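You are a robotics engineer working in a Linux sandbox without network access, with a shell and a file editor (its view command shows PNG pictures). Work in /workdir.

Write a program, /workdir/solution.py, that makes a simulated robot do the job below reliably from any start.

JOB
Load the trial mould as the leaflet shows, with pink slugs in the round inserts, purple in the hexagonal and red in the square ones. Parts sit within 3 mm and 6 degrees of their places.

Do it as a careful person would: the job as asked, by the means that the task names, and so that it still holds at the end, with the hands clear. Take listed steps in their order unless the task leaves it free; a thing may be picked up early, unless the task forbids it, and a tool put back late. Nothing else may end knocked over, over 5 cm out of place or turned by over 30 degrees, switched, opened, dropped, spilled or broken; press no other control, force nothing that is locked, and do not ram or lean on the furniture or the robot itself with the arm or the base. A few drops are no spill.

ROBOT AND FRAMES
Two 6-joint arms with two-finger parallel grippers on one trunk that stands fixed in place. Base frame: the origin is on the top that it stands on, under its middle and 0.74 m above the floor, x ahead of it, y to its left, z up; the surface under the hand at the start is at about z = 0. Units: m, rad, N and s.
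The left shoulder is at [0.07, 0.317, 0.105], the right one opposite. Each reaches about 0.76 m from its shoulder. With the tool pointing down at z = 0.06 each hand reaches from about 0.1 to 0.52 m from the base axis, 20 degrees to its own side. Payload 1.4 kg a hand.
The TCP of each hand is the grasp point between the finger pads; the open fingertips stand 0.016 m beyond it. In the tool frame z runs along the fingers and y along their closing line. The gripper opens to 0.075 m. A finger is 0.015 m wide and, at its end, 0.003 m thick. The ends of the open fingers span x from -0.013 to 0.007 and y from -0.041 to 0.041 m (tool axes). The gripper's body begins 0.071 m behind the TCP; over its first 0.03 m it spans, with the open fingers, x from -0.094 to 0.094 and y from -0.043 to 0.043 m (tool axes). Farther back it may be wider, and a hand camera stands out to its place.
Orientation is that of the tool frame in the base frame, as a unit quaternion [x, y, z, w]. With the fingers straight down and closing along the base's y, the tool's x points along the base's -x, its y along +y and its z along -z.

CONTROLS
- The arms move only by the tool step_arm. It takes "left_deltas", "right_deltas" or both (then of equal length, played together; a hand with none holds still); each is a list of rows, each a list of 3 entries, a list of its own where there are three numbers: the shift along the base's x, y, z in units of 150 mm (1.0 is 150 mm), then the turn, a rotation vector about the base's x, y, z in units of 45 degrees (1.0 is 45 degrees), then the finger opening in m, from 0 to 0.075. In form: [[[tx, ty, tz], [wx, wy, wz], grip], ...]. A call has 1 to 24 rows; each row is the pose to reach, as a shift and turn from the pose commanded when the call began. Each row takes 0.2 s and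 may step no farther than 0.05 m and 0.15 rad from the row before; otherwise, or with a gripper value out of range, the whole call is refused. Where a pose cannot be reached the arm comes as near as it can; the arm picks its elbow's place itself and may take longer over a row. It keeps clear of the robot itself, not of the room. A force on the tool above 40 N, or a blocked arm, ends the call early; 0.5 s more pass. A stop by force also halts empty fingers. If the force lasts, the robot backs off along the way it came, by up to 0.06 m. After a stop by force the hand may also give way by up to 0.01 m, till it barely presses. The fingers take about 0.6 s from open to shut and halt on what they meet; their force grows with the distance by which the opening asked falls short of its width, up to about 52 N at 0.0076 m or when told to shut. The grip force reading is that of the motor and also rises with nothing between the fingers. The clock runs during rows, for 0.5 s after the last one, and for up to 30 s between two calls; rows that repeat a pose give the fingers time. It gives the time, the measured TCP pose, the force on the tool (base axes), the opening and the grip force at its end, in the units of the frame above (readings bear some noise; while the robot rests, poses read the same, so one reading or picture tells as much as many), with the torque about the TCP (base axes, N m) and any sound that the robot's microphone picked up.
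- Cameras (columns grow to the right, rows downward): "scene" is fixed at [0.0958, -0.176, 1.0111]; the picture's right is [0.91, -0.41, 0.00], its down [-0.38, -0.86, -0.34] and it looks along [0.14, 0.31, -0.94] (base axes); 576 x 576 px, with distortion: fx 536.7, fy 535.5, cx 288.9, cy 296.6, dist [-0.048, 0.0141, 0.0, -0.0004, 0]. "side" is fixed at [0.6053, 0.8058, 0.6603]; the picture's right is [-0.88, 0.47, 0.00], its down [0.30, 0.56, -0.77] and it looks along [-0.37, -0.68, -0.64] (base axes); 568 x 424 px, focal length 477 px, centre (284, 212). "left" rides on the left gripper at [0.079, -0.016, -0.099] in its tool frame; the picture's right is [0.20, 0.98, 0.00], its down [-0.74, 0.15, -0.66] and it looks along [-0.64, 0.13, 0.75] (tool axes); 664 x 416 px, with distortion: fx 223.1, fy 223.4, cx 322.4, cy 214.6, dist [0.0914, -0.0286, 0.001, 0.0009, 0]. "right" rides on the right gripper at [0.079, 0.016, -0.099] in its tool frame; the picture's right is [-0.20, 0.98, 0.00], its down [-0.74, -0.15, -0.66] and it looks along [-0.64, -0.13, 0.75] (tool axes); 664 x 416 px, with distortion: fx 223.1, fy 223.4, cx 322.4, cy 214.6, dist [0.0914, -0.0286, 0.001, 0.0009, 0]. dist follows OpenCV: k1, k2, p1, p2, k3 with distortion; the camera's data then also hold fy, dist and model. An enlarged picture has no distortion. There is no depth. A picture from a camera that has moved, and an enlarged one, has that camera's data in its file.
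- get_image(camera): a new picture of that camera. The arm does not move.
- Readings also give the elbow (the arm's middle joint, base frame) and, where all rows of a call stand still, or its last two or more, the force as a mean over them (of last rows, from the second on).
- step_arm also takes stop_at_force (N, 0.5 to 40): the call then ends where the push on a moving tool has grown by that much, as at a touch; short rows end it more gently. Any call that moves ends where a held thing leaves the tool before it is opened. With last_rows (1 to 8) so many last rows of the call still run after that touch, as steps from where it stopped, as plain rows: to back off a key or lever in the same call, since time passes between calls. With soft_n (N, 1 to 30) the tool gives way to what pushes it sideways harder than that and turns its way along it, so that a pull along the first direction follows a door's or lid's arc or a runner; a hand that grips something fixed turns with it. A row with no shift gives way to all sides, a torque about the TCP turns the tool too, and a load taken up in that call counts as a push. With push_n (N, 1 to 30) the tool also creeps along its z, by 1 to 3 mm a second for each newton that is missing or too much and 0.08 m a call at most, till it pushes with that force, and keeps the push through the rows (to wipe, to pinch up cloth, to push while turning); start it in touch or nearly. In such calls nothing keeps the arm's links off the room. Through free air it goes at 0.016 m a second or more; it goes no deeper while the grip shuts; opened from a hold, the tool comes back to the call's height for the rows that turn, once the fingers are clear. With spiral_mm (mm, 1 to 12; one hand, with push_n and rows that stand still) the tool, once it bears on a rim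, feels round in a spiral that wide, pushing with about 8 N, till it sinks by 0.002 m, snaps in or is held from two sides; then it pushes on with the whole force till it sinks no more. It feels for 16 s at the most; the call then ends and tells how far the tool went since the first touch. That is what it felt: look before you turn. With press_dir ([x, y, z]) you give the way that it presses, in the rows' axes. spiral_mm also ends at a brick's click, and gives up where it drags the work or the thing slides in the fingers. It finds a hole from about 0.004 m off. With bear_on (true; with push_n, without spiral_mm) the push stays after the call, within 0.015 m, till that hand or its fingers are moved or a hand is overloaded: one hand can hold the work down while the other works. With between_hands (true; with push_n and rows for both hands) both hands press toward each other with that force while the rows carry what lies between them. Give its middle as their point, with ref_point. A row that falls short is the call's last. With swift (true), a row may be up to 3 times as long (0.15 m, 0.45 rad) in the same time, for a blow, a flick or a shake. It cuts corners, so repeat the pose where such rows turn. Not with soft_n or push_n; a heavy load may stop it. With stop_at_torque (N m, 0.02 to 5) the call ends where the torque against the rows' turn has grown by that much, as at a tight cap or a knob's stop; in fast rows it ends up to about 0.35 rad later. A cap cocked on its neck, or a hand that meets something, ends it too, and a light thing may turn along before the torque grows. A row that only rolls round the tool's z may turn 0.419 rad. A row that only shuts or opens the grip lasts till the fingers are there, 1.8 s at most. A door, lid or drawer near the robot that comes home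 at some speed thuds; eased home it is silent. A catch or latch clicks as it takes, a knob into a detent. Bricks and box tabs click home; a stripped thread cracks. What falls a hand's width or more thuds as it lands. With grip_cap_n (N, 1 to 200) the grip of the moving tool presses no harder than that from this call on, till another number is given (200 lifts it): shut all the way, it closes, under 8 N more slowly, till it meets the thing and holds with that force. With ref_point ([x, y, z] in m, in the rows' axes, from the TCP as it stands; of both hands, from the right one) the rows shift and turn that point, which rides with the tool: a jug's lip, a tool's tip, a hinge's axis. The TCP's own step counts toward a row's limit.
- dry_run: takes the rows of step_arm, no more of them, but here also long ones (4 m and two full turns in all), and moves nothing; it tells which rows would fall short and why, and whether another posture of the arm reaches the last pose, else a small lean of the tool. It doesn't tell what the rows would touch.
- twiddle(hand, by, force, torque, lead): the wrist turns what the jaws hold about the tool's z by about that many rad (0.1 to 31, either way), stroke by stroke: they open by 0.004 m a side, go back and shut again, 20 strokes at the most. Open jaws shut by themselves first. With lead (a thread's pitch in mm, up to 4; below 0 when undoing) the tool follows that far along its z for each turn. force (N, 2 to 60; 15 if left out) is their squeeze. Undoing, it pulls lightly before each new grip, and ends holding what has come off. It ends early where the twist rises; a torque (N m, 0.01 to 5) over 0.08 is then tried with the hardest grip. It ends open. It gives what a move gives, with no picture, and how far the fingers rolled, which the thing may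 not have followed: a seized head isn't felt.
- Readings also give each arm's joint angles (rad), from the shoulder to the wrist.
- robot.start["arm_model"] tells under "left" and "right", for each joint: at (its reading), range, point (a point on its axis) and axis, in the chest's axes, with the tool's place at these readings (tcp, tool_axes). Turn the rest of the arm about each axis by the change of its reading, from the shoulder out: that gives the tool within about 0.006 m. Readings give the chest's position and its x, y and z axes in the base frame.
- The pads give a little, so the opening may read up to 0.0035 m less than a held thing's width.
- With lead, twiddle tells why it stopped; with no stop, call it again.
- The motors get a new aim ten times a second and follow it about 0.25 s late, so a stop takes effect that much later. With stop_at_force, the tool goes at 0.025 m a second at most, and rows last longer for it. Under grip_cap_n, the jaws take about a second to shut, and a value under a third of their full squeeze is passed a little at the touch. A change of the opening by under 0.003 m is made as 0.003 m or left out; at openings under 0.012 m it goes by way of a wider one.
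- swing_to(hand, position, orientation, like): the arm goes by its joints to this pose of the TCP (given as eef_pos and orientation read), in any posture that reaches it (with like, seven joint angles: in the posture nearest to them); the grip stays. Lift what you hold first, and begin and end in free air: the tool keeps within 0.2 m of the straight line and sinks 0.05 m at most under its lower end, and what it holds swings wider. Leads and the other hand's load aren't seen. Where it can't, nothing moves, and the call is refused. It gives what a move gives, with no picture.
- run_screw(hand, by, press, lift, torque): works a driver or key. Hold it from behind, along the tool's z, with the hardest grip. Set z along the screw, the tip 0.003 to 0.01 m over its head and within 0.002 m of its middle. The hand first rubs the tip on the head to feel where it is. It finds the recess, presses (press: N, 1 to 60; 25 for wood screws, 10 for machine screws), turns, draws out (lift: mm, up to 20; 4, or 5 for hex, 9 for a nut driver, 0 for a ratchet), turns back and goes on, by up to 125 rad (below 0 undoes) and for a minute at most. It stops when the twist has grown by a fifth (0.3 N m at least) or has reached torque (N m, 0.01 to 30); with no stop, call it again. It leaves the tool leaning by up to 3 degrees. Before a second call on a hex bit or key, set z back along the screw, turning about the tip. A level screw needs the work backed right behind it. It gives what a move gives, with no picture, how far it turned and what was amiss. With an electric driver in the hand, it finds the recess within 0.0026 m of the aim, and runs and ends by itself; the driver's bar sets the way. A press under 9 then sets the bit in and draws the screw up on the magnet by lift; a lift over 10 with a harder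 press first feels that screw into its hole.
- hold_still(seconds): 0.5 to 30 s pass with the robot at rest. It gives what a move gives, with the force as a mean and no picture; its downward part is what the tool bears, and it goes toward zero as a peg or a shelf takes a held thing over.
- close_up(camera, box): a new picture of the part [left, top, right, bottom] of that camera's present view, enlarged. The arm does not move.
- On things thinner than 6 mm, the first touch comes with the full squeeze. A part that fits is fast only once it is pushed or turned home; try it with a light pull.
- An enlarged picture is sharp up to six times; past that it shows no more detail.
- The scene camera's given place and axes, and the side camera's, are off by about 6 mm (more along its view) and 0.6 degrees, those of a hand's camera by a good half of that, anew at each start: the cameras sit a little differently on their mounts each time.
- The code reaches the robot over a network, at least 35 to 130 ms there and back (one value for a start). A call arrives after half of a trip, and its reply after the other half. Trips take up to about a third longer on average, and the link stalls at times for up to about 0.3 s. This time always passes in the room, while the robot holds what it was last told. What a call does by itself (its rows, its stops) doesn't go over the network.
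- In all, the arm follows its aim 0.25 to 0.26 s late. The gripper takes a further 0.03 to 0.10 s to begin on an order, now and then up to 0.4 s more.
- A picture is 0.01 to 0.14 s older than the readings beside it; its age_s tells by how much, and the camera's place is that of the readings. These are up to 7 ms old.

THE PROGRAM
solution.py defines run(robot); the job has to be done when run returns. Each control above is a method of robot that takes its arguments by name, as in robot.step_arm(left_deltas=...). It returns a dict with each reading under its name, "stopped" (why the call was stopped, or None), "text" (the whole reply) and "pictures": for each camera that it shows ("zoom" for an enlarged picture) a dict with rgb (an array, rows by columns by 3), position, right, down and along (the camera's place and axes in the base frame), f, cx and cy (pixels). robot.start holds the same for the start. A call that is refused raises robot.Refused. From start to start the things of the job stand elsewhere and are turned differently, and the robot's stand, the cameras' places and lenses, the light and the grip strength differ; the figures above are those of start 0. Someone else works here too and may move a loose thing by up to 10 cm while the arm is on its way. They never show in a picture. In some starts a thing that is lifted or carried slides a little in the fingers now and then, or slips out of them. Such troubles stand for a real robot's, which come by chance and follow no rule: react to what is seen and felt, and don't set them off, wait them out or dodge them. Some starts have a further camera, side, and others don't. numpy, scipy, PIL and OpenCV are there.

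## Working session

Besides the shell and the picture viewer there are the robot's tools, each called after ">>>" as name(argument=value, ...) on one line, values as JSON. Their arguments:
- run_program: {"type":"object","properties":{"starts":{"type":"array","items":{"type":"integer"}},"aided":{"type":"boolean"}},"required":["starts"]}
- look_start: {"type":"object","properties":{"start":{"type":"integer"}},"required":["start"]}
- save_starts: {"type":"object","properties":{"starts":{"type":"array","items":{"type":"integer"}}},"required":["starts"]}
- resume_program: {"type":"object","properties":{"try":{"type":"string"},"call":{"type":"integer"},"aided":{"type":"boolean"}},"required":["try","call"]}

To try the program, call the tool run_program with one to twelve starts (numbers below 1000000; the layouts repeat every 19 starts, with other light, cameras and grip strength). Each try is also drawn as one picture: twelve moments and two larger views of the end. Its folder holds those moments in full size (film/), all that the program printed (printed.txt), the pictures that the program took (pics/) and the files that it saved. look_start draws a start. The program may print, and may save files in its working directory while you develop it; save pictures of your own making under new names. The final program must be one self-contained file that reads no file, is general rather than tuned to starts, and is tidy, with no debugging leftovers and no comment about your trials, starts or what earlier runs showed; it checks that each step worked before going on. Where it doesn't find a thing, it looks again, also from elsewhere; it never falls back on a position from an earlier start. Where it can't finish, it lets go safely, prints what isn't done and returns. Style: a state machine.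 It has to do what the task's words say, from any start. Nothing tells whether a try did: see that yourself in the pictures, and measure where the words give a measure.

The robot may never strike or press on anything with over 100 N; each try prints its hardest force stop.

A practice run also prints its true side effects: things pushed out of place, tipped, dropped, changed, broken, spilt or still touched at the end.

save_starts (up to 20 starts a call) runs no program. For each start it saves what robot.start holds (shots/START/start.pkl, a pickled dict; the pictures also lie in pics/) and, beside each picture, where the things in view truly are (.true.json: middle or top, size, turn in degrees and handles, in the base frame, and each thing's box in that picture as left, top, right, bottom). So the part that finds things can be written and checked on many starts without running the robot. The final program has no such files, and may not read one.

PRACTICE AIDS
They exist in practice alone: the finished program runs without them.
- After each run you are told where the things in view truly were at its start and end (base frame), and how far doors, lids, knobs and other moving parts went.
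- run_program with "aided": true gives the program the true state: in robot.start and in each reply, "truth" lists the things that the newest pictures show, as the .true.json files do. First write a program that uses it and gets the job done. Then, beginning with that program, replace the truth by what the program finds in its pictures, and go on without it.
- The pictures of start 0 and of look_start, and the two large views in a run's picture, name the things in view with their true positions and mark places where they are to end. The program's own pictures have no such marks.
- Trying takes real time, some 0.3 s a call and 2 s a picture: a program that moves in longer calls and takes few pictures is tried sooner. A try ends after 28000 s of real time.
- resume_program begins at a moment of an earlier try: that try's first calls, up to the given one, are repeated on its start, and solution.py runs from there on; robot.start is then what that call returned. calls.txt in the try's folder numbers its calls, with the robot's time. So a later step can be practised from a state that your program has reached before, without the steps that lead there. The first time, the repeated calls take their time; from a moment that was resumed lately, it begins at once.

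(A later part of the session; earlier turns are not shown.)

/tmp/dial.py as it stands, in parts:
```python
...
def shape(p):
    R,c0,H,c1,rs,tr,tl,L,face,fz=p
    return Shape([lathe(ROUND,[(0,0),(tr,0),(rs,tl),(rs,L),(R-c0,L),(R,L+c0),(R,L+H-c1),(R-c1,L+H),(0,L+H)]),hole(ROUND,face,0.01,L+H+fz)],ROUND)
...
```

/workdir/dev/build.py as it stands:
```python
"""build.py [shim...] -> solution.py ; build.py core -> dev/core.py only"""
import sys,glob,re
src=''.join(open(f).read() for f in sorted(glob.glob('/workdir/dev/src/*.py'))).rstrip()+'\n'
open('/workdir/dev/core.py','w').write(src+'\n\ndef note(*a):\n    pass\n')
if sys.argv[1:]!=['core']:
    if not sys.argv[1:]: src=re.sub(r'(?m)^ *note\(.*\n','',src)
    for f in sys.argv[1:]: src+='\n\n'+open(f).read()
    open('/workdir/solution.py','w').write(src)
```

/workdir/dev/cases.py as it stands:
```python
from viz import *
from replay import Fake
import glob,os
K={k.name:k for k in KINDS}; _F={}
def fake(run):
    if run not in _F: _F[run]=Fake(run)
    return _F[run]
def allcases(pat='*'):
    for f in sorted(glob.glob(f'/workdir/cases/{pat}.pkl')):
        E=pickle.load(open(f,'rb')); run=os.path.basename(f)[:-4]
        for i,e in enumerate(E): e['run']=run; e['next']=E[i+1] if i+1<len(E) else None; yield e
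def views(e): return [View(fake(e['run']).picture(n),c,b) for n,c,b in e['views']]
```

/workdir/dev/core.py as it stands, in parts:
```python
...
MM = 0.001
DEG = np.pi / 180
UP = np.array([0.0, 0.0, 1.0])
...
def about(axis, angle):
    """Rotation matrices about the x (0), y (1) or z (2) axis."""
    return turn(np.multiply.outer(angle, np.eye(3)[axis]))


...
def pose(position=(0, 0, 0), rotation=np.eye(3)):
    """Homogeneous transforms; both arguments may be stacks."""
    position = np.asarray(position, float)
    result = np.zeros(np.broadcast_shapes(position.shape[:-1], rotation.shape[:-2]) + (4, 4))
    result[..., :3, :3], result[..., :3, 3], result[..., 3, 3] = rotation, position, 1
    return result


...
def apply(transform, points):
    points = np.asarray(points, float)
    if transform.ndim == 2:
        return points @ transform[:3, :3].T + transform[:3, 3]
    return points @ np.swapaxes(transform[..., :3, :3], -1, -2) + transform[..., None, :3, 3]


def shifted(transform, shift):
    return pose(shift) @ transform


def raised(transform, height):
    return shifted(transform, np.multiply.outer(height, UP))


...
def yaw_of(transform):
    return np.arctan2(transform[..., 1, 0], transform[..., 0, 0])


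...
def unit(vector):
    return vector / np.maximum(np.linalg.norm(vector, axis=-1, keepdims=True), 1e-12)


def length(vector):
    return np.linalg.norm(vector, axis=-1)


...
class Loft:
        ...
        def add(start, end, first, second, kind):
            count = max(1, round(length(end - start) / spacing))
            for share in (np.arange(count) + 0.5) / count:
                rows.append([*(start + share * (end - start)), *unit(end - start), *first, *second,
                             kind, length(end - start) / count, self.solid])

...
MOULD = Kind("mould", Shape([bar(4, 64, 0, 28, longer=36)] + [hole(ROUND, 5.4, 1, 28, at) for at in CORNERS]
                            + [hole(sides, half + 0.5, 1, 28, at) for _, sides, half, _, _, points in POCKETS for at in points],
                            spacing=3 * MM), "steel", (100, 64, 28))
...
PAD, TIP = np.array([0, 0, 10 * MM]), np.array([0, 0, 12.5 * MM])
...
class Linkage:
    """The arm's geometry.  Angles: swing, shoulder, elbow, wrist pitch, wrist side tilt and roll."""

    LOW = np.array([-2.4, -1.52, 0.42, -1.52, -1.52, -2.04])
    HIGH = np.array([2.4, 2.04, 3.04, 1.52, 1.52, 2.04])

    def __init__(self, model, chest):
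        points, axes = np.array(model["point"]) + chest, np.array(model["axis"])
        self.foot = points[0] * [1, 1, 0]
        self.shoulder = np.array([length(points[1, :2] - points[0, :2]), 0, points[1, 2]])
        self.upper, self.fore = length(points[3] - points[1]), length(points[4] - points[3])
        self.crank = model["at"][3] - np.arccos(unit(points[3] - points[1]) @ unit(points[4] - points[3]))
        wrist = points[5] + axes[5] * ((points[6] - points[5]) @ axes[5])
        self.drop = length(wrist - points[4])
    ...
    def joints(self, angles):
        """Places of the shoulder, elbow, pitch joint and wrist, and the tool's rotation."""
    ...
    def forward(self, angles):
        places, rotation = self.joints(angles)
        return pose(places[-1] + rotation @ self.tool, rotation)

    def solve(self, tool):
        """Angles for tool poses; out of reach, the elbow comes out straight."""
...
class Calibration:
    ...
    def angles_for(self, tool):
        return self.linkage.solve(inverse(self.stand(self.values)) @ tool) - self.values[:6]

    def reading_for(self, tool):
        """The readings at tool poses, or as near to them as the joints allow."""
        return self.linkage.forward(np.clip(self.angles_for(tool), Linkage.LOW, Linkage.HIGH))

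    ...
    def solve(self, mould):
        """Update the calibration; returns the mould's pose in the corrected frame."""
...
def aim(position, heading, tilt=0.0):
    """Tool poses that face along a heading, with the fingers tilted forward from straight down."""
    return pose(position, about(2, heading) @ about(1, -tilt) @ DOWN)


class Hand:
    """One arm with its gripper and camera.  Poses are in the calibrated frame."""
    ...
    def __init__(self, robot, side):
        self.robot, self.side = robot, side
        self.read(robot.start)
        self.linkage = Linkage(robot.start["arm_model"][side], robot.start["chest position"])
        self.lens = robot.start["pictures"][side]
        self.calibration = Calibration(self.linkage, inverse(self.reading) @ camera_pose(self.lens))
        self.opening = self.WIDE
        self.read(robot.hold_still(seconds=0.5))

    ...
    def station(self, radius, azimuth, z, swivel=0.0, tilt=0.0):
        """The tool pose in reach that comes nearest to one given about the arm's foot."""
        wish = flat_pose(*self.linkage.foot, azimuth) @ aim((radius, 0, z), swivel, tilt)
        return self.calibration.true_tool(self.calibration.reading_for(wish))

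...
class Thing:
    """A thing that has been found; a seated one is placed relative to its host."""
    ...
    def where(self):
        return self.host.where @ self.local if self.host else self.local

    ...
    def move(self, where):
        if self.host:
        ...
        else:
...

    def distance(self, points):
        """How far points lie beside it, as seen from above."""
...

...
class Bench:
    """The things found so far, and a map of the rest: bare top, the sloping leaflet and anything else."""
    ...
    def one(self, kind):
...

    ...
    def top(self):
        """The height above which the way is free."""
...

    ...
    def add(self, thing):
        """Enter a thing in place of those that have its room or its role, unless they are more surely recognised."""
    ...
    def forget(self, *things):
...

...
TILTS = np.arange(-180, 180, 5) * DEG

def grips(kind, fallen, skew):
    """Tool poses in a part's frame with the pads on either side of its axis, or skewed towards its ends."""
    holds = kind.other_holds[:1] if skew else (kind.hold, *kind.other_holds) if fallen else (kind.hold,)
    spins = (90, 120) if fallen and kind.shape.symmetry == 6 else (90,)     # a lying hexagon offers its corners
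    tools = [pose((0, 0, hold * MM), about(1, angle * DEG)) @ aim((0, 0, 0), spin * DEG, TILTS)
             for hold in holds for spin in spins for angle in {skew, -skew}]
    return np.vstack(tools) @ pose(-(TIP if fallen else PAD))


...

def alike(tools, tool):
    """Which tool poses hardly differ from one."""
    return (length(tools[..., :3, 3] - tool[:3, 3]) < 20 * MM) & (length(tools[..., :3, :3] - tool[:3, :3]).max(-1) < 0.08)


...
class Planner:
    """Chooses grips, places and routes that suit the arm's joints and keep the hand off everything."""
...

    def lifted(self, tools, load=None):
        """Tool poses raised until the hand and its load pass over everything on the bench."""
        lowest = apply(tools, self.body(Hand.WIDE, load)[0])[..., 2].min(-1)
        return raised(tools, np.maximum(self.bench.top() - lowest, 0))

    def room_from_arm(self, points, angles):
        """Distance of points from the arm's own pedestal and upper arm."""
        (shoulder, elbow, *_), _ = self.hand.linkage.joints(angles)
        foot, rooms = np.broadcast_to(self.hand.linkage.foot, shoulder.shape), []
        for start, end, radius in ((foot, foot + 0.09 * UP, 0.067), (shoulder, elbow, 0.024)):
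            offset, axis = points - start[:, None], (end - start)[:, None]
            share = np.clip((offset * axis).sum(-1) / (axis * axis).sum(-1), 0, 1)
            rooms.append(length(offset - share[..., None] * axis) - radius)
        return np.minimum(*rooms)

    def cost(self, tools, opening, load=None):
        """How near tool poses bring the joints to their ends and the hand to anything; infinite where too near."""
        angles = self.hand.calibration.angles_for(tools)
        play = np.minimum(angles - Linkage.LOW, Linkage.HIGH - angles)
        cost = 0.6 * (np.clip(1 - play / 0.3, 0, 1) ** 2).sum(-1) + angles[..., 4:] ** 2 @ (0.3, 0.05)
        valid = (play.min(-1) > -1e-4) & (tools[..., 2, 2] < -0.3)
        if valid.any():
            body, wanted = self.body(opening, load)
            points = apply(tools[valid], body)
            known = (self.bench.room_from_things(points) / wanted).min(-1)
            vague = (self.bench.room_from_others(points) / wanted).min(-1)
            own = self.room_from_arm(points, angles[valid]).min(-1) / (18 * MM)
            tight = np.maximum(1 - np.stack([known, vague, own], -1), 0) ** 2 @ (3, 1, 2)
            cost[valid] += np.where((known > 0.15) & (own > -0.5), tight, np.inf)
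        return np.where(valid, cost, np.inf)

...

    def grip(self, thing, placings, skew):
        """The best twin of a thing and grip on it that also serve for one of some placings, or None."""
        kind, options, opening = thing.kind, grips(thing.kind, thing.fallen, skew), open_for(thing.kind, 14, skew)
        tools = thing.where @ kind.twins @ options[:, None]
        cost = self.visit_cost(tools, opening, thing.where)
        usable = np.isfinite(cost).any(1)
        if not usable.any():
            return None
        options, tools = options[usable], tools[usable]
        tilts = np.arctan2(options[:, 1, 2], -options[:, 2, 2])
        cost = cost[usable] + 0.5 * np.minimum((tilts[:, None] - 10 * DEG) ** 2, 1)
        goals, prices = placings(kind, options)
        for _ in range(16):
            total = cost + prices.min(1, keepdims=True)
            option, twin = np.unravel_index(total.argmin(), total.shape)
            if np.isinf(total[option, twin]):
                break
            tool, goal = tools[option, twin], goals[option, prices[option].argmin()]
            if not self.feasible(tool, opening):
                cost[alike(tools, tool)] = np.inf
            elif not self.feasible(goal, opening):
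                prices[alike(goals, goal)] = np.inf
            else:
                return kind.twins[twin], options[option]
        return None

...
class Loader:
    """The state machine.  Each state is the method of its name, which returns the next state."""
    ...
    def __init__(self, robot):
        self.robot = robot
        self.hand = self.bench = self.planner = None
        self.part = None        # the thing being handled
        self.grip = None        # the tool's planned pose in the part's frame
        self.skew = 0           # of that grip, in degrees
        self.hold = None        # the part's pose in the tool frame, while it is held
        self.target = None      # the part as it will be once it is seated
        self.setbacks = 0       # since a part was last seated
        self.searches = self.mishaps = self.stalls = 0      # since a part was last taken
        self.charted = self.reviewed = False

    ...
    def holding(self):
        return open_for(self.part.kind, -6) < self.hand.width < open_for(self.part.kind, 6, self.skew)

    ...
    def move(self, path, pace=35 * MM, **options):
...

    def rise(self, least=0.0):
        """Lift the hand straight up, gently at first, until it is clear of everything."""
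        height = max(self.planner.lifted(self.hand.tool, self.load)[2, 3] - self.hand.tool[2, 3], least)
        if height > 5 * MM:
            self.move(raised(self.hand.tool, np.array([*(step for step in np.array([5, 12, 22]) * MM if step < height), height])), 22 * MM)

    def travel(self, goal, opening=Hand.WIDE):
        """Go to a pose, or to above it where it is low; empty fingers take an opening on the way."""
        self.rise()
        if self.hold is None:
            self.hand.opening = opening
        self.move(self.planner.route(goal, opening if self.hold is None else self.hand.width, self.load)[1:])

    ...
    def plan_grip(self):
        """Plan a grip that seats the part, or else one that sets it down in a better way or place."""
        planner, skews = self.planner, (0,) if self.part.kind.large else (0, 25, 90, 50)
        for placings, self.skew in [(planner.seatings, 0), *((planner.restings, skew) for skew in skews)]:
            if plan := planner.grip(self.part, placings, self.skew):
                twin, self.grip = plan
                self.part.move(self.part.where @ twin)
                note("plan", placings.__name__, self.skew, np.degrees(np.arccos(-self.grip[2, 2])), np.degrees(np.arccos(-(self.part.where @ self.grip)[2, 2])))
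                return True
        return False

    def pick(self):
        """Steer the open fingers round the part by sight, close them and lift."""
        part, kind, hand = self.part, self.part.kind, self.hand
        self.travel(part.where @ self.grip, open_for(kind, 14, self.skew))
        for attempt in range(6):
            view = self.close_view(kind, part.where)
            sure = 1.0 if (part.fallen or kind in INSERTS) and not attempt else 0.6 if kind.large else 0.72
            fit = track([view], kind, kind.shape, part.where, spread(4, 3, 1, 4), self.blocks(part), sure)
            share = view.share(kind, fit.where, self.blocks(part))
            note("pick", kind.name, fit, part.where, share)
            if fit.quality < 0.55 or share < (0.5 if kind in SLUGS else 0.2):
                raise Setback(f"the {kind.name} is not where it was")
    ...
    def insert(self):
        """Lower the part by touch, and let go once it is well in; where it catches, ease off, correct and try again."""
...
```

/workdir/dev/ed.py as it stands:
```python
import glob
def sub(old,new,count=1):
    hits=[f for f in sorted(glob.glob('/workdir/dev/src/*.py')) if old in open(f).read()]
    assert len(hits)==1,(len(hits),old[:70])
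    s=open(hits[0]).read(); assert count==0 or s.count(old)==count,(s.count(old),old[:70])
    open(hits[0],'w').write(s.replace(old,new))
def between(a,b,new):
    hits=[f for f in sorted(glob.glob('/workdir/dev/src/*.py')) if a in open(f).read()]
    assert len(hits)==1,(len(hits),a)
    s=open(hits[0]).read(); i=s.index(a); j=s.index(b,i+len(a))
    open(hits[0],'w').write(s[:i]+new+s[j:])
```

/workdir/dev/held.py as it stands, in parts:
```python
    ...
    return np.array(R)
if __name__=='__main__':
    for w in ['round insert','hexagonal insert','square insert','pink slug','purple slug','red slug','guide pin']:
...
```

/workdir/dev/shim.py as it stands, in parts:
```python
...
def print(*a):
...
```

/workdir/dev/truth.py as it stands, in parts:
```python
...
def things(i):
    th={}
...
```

```bash
cd /workdir && cat > /tmp/e3.py <<'E'
import sys; sys.path.insert(0,'/workdir/dev')
from ed import *
sub('''    LOW = np.array([-2.4, -1.52, 0.42, -1.52, -1.52, -2.04])
    HIGH = np.array([2.4, 2.04, 3.04, 1.52, 1.52, 2.04])
''','''    LOW = np.array([-2.4, -1.5, 0.42, -1.495, -1.495, -2.02])
    HIGH = np.array([2.4, 2.02, 3.01, 1.495, 1.495, 2.02])
''')
between('''def grips(kind, fallen, skew):''','''def alike(''','''def grips(kind, fallen, skew, twist):
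    """Tool poses in a part's frame with the pads on either side of its axis.

    The pads may be skewed towards its ends or twisted towards its corners, in degrees."""
    holds = kind.other_holds[:1] if skew else (kind.hold, *kind.other_holds) if fallen else (kind.hold,)
    twists = {0, 30} if fallen and kind.shape.symmetry == 6 else {twist, -twist}    # a lying hexagon offers its corners
    tools = [pose((0, 0, hold * MM), about(2, spin * DEG) @ about(1, angle * DEG)) @ aim((0, 0, 0), 90 * DEG, TILTS)
             for hold in holds for spin in twists for angle in {skew, -skew}]
    return np.vstack(tools) @ pose(-(TIP if fallen else PAD))


def open_for(kind, extra, grip=None):
    """The opening that leaves some mm more than a part needs, as a rule or in some grips."""
    span = kind.width * MM if grip is None or kind.large else np.ptp(grip[..., :3, 1] @ kind.shape.points.T, axis=-1).max()
    return min(span + extra * MM, Hand.WIDE)


''')
between('''    def lifted(self, tools, load=None):''','''    def cost(self''','''    def room_from_arm(self, points, angles):
        """Distance of points from the arm's own foot plate, shoulder and upper arm."""
        (shoulder, elbow, *_), _ = self.hand.linkage.joints(angles)
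        offset, axis = points - shoulder[..., None, :], (elbow - shoulder)[..., None, :]
        share = np.clip((offset * axis).sum(-1) / (axis * axis).sum(-1), 0, 1)
        plate = (np.abs(points - self.bench.foot) - (0.044, 0.096, 0.031)).max(-1)
        return np.min([plate, length(offset + 6 * MM * UP) - 0.048, length(offset - share[..., None] * axis) - 0.027], 0)

    def lifted(self, tools, load=None):
        """Tool poses raised until the hand and its load pass over everything, and eased away from the shoulder."""
        body, calibration = self.body(Hand.WIDE, load)[0], self.hand.calibration
        for _ in range(8):
            tools = raised(tools, np.maximum(self.bench.top() - apply(tools, body)[..., 2].min(-1), 0))
            angles = np.clip(calibration.angles_for(tools), Linkage.LOW, Linkage.HIGH)
            cramped = self.room_from_arm(apply(self.hand.linkage.forward(angles), body), angles).min(-1) < 8 * MM
            if not cramped.any():
                break
            tools = shifted(tools, 10 * MM * unit((tools[..., :3, 3] - self.bench.foot) * (1, 1, 0)) * cramped[..., None])
        return tools

''')
sub('''    def grip(self, thing, placings, skew):''','''    def grip(self, thing, options, placings):''')
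sub('''        """The best twin of a thing and grip on it that also serve for one of some placings, or None."""
        kind, options, opening = thing.kind, grips(thing.kind, thing.fallen, skew), open_for(thing.kind, 14, skew)
''','''        """The best twin of a thing and the best of some grips that also serve for one of some placings, or None."""
        kind, opening = thing.kind, open_for(thing.kind, 14, options)
''')
sub('''        self.skew = 0           # of that grip, in degrees
''','')
sub('6, self.skew)','6, self.grip)')
sub('14, self.skew)','14, self.grip)',0)
between('''        planner, skews = self.planner, (0,)''','''                twin, self.grip = plan''','''        part, planner = self.part, self.planner
        slants = [(0, 0)] if part.kind.large else [(0, 0), (25, 0), (0, 15), (0, 30), (25, 25), (90, 0), (50, 0)]
        for placings, slant in [(planner.seatings, (0, 0)), *((planner.restings, slant) for slant in slants)]:
            if plan := planner.grip(part, grips(part.kind, part.fallen, *slant), placings):
''')
sub('self.part.move(self.part.where @ twin)','part.move(part.where @ twin)')
sub('placings.__name__, self.skew,','placings.__name__, str(slant),')
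between('''    def rise(self, least=0.0):''','''    def travel(''','''    def rise(self, least=0.0):
        """Lift the hand, straight up and gently at first, until it is clear of everything."""
        tool = self.hand.tool
        goal = self.planner.lifted(raised(tool, max(least, 0)), self.load)
        if goal[2, 3] - tool[2, 3] > 5 * MM:
            steps = [raised(tool, step) for step in np.array([5, 12, 22]) * MM if step < goal[2, 3] - tool[2, 3]]
            self.move([*steps, goal], 22 * MM)

''')
E
python /tmp/e3.py && python dev/build.py core; cat > /tmp/near2.py <<'E'
import sys,time; sys.path.insert(0,'/workdir/dev')
from cases import *
def setup(run,side,n):
    F=fake(run)
    class R:
        start=F.start
        def hold_still(s,**k): return F.start
    hand=Hand(R(),side); b=Bench(hand.linkage.foot); b.bare[:]=True; P=Planner(hand,b)
    e=[e for e in allcases(run) if e['n']>=n][0]
    b.add(Thing(MOULD,[w for nm,w,h in e['things'] if nm=='mould'][0]))
    def can(path,op):
        T=hand.calibration.reading_for(np.array(path)); body=P.body(op,None)[0]
        return P.room_from_arm(apply(T,body),hand.linkage.solve(T)).min()>1*MM
    hand.can_follow=can; hand.reading=hand.station(0.2,0,0.15)
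    L=Loader(None); L.hand,L.bench,L.planner=hand,b,P
    return L,hand,b,P
if __name__=='__main__':
    L,hand,b,P=setup('023_start304','left',203); print(fake('023_start304').start['arm_model']['left']['range'],b.foot,hand.linkage.shoulder,b.one(MOULD).where[:3,3],yaw_of(b.one(MOULD).where)/DEG)
    import core; last=[None]; core.note=lambda *a: last.__setitem__(0,a)
    kind=K[sys.argv[1]]; lean=float(sys.argv[2])
    for x,y in ((.157,.294),(.145,.317),(.135,.317),(.14,.25),(.13,.39),(.10,.44),(.165,.317)):
        out=[]; t=time.time()
        for hd in (range(0,90,15) if not lean else range(0,180,30)):
            R=about(2,hd*DEG)@about(1,lean*DEG); z=-((kind.shape.points-kind.shape.middle)@R[2]).min()
            L.part=Thing(kind,pose((x,y,z),R)@pose(-kind.shape.middle)); b.things.append(L.part)
            ok=L.plan_grip(); T=L.part.where@L.grip if ok else None
            out.append('%s%s L%.0f c%.1f'%(last[0][1][0],last[0][2].replace(' ',''),last[0][4],P.cost(T[None],open_for(kind,14,L.grip))[0]) if ok else '-'); b.forget(L.part)
        print(x,y,'r%.0f'%(length(np.array([x,y,0])-b.foot)*1000),'gap%.0f'%(b.one(MOULD).distance(np.array([x,y,0]))*1000),' | '.join(out),'%.0fs'%(time.time()-t),flush=True)
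E
export OMP_NUM_THREADS=1 OPENBLAS_NUM_THREADS=1; python /tmp/near2.py "square insert" 0 > /tmp/o0 & python /tmp/near2.py "red slug" 90 > /tmp/o1; wait; cat /tmp/o0 /tmp/o1
```

```text
[[-2.58309, 3.01942], [-1.53589, 2.05949], [0.0, 0.0], [0.03491, 3.05433], [-1.53589, 1.53589], [0.03491, 3.10669], [-2.05949, 2.05949]] [0.06 0.3  0.  ] [0.02 0.   0.11] [0.32 0.22 0.  ] -86.72098740719515
0.157 0.294 r97 gap95 s(0,0) L35 c2.5 | s(0,0) L25 c1.1 | s(0,0) L10 c0.7 | s(0,0) L10 c1.0 | s(0,0) L25 c0.3 | s(0,0) L30 c1.4 0s
0.145 0.317 r87 gap106 s(0,0) L30 c3.5 | r(0,15) L30 c1.5 | s(0,0) L30 c1.4 | s(0,0) L25 c0.1 | s(0,0) L25 c0.0 | s(0,0) L25 c1.5 1s
0.135 0.317 r77 gap116 r(0,15) L30 c1.7 | r(0,30) L25 c1.1 | r(0,15) L25 c0.8 | s(0,0) L25 c0.8 | s(0,0) L25 c0.8 | s(0,0) L30 c1.5 3s
0.14 0.25 r94 gap115 s(0,0) L10 c1.2 | s(0,0) L15 c0.4 | s(0,0) L25 c1.4 | s(0,0) L25 c1.7 | s(0,0) L30 c3.0 | s(0,0) L25 c1.8 0s
0.13 0.39 r114 gap117 s(0,0) L15 c0.5 | s(0,0) L0 c1.7 | s(0,0) L25 c0.8 | s(0,0) L10 c1.2 | s(0,0) L15 c0.9 | s(0,0) L15 c0.2 1s
0.1 0.44 r145 gap144 s(0,0) L5 c0.2 | s(0,0) L15 c0.1 | s(0,0) L10 c0.0 | s(0,0) L5 c0.0 | s(0,0) L0 c0.1 | s(0,0) L5 c0.2 0s
0.165 0.317 r106 gap86 s(0,0) L25 c1.0 | s(0,0) L25 c1.3 | s(0,0) L10 c1.6 | s(0,0) L10 c0.1 | s(0,0) L10 c0.2 | s(0,0) L10 c1.3 1s
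[[-2.58309, 3.01942], [-1.53589, 2.05949], [0.0, 0.0], [0.03491, 3.05433], [-1.53589, 1.53589], [0.03491, 3.10669], [-2.05949, 2.05949]] [0.06 0.3  0.  ] [0.02 0.   0.11] [0.32 0.22 0.  ] -86.72098740719515
0.157 0.294 r97 gap95 r(25,0) L15 c2.9 | s(0,0) L30 c1.5 | s(0,0) L30 c1.0 | s(0,0) L30 c2.2 | s(0,0) L30 c1.9 | r(25,0) L30 c2.4 2s
0.145 0.317 r87 gap106 r(25,0) L30 c2.5 | s(0,0) L25 c1.5 | s(0,0) L25 c0.1 | s(0,0) L30 c2.4 | r(0,0) L16 c3.8 | r(25,25) L23 c2.2 6s
0.135 0.317 r77 gap116 r(50,0) L25 c0.8 | r(25,0) L25 c0.6 | s(0,0) L25 c0.3 | r(25,0) L25 c0.7 | r(50,0) L25 c1.4 | r(90,0) L25 c0.5 25s
0.14 0.25 r94 gap115 s(0,0) L30 c1.3 | s(0,0) L30 c1.5 | r(0,0) L15 c2.8 | s(0,0) L30 c1.7 | s(0,0) L30 c2.6 | s(0,0) L25 c3.2 2s
0.13 0.39 r114 gap117 s(0,0) L30 c1.0 | s(0,0) L25 c0.2 | s(0,0) L25 c0.5 | s(0,0) L25 c1.4 | s(0,0) L30 c2.5 | s(0,0) L30 c1.1 1s
0.1 0.44 r145 gap144 s(0,0) L30 c1.1 | s(0,0) L30 c1.0 | s(0,0) L25 c0.1 | s(0,0) L25 c0.1 | s(0,0) L30 c1.0 | s(0,0) L30 c1.1 1s
0.165 0.317 r106 gap86 r(25,0) L25 c1.0 | s(0,0) L25 c0.1 | s(0,0) L30 c1.0 | s(0,0) L30 c1.1 | s(0,0) L30 c1.5 | r(0,0) L16 c2.9 2s
```

```bash
cd /workdir && cat /tmp/smoke.py | head -30; python dev/build.py dev/shim.py && python /tmp/smoke.py 2>&1 | tail -20
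```

```text
"""Offline smoke test: serves logged full pictures in order and crops zooms from them."""
import sys,os; sys.path.insert(0,'/workdir/dev')
from replay import *
os.chdir('/tmp')
class F2(Fake):
    def __getattr__(s,name):
        def f(**kw):
            s.log.append(None)
            if name=='dry_run': return dict(text='every row is in reach')
            if name=='hold_still': return s.start
            if name=='close_up':
                p=s.last; x0,y0,x1,y1=kw['box']; k=664/(x1-x0)
                K=np.array([[p['f'],0,p['cx']-.5],[0,p['fy'],p['cy']-.5],[0,0,1]]); K2=np.array([[p['f']*k,0,(p['cx']-x0)*k-.5],[0,p['f']*k,(p['cy']-y0)*k-.5],[0,0,1]])
                mx,my=cv2.initUndistortRectifyMap(K,np.array(p['dist'],float),None,K2,(664,416),cv2.CV_32FC1)
                q={a:p[a] for a in('position','right','down','along')}; q.update(f=K2[0,0],cx=K2[0,2]+.5,cy=K2[1,2]+.5,rgb=cv2.remap(p['rgb'],mx,my,cv2.INTER_CUBIC))
                return dict(pictures=dict(zoom=q))
            while True:
                s.i+=1
                if s.i>s.upto: raise End
                if s.calls[s.i-1][0]==name: break
            r=s.calls[s.i-1][2]
            if name=='get_image': s.last=s.picture(s.i); r=dict(r,pictures={kw['camera']:s.last})
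            return r
        return f
r=F2(sys.argv[1],int(sys.argv[2])); r.i=0; m=module('/workdir/solution.py')
try: m.run(r)
except End: pass
Traceback (most recent call last):
  File "/tmp/smoke.py", line 25, in <module>
    r=F2(sys.argv[1],int(sys.argv[2])); r.i=0; m=module('/workdir/solution.py')
         ~~~~~~~~^^^
IndexError: list index out of range
```

```bash
cd /workdir && python /tmp/smoke.py 023_start304 150 2>&1 | tail -8; tail -22 /tmp/notes.txt | cut -c1-150
```

```text
241 calls, 48 s, 25 remarks
224 ! SURVEY: the arm stopped: the pose is out of reach
225 ! RECOVER: the arm stopped: the pose is out of reach
226 ! RECOVER: the arm stopped: the pose is out of reach
227 ! RECOVER: the arm stopped: the pose is out of reach
240 ! Not done: 1 x lid
240 ! Not done: 1 x thermometer
241 ! FINISH: the arm stopped: the pose is out of reach
235 RECOVER  t=48
236 ! RECOVER: the arm stopped: the pose is out of reach
236 RECOVER  t=48
237 ! RECOVER: the arm stopped: the pose is out of reach
237 RECOVER  t=48
238 ! RECOVER: the arm stopped: the pose is out of reach
238 RECOVER  t=48
239 ! RECOVER: the arm stopped: the pose is out of reach
239 RECOVER  t=48
240 ! RECOVER: the arm stopped: the pose is out of reach
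240 GIVE_UP  t=48
240 FINISH  t=48
240 ! Not done: 2 x round insert
240 ! Not done: 2 x hexagonal insert
240 ! Not done: 2 x square insert
240 ! Not done: 2 x pink slug
240 ! Not done: 2 x purple slug
240 ! Not done: 2 x red slug
240 ! Not done: 4 x guide pin
240 ! Not done: 1 x lid
240 ! Not done: 1 x thermometer
241 ! FINISH: the arm stopped: the pose is out of reach
```

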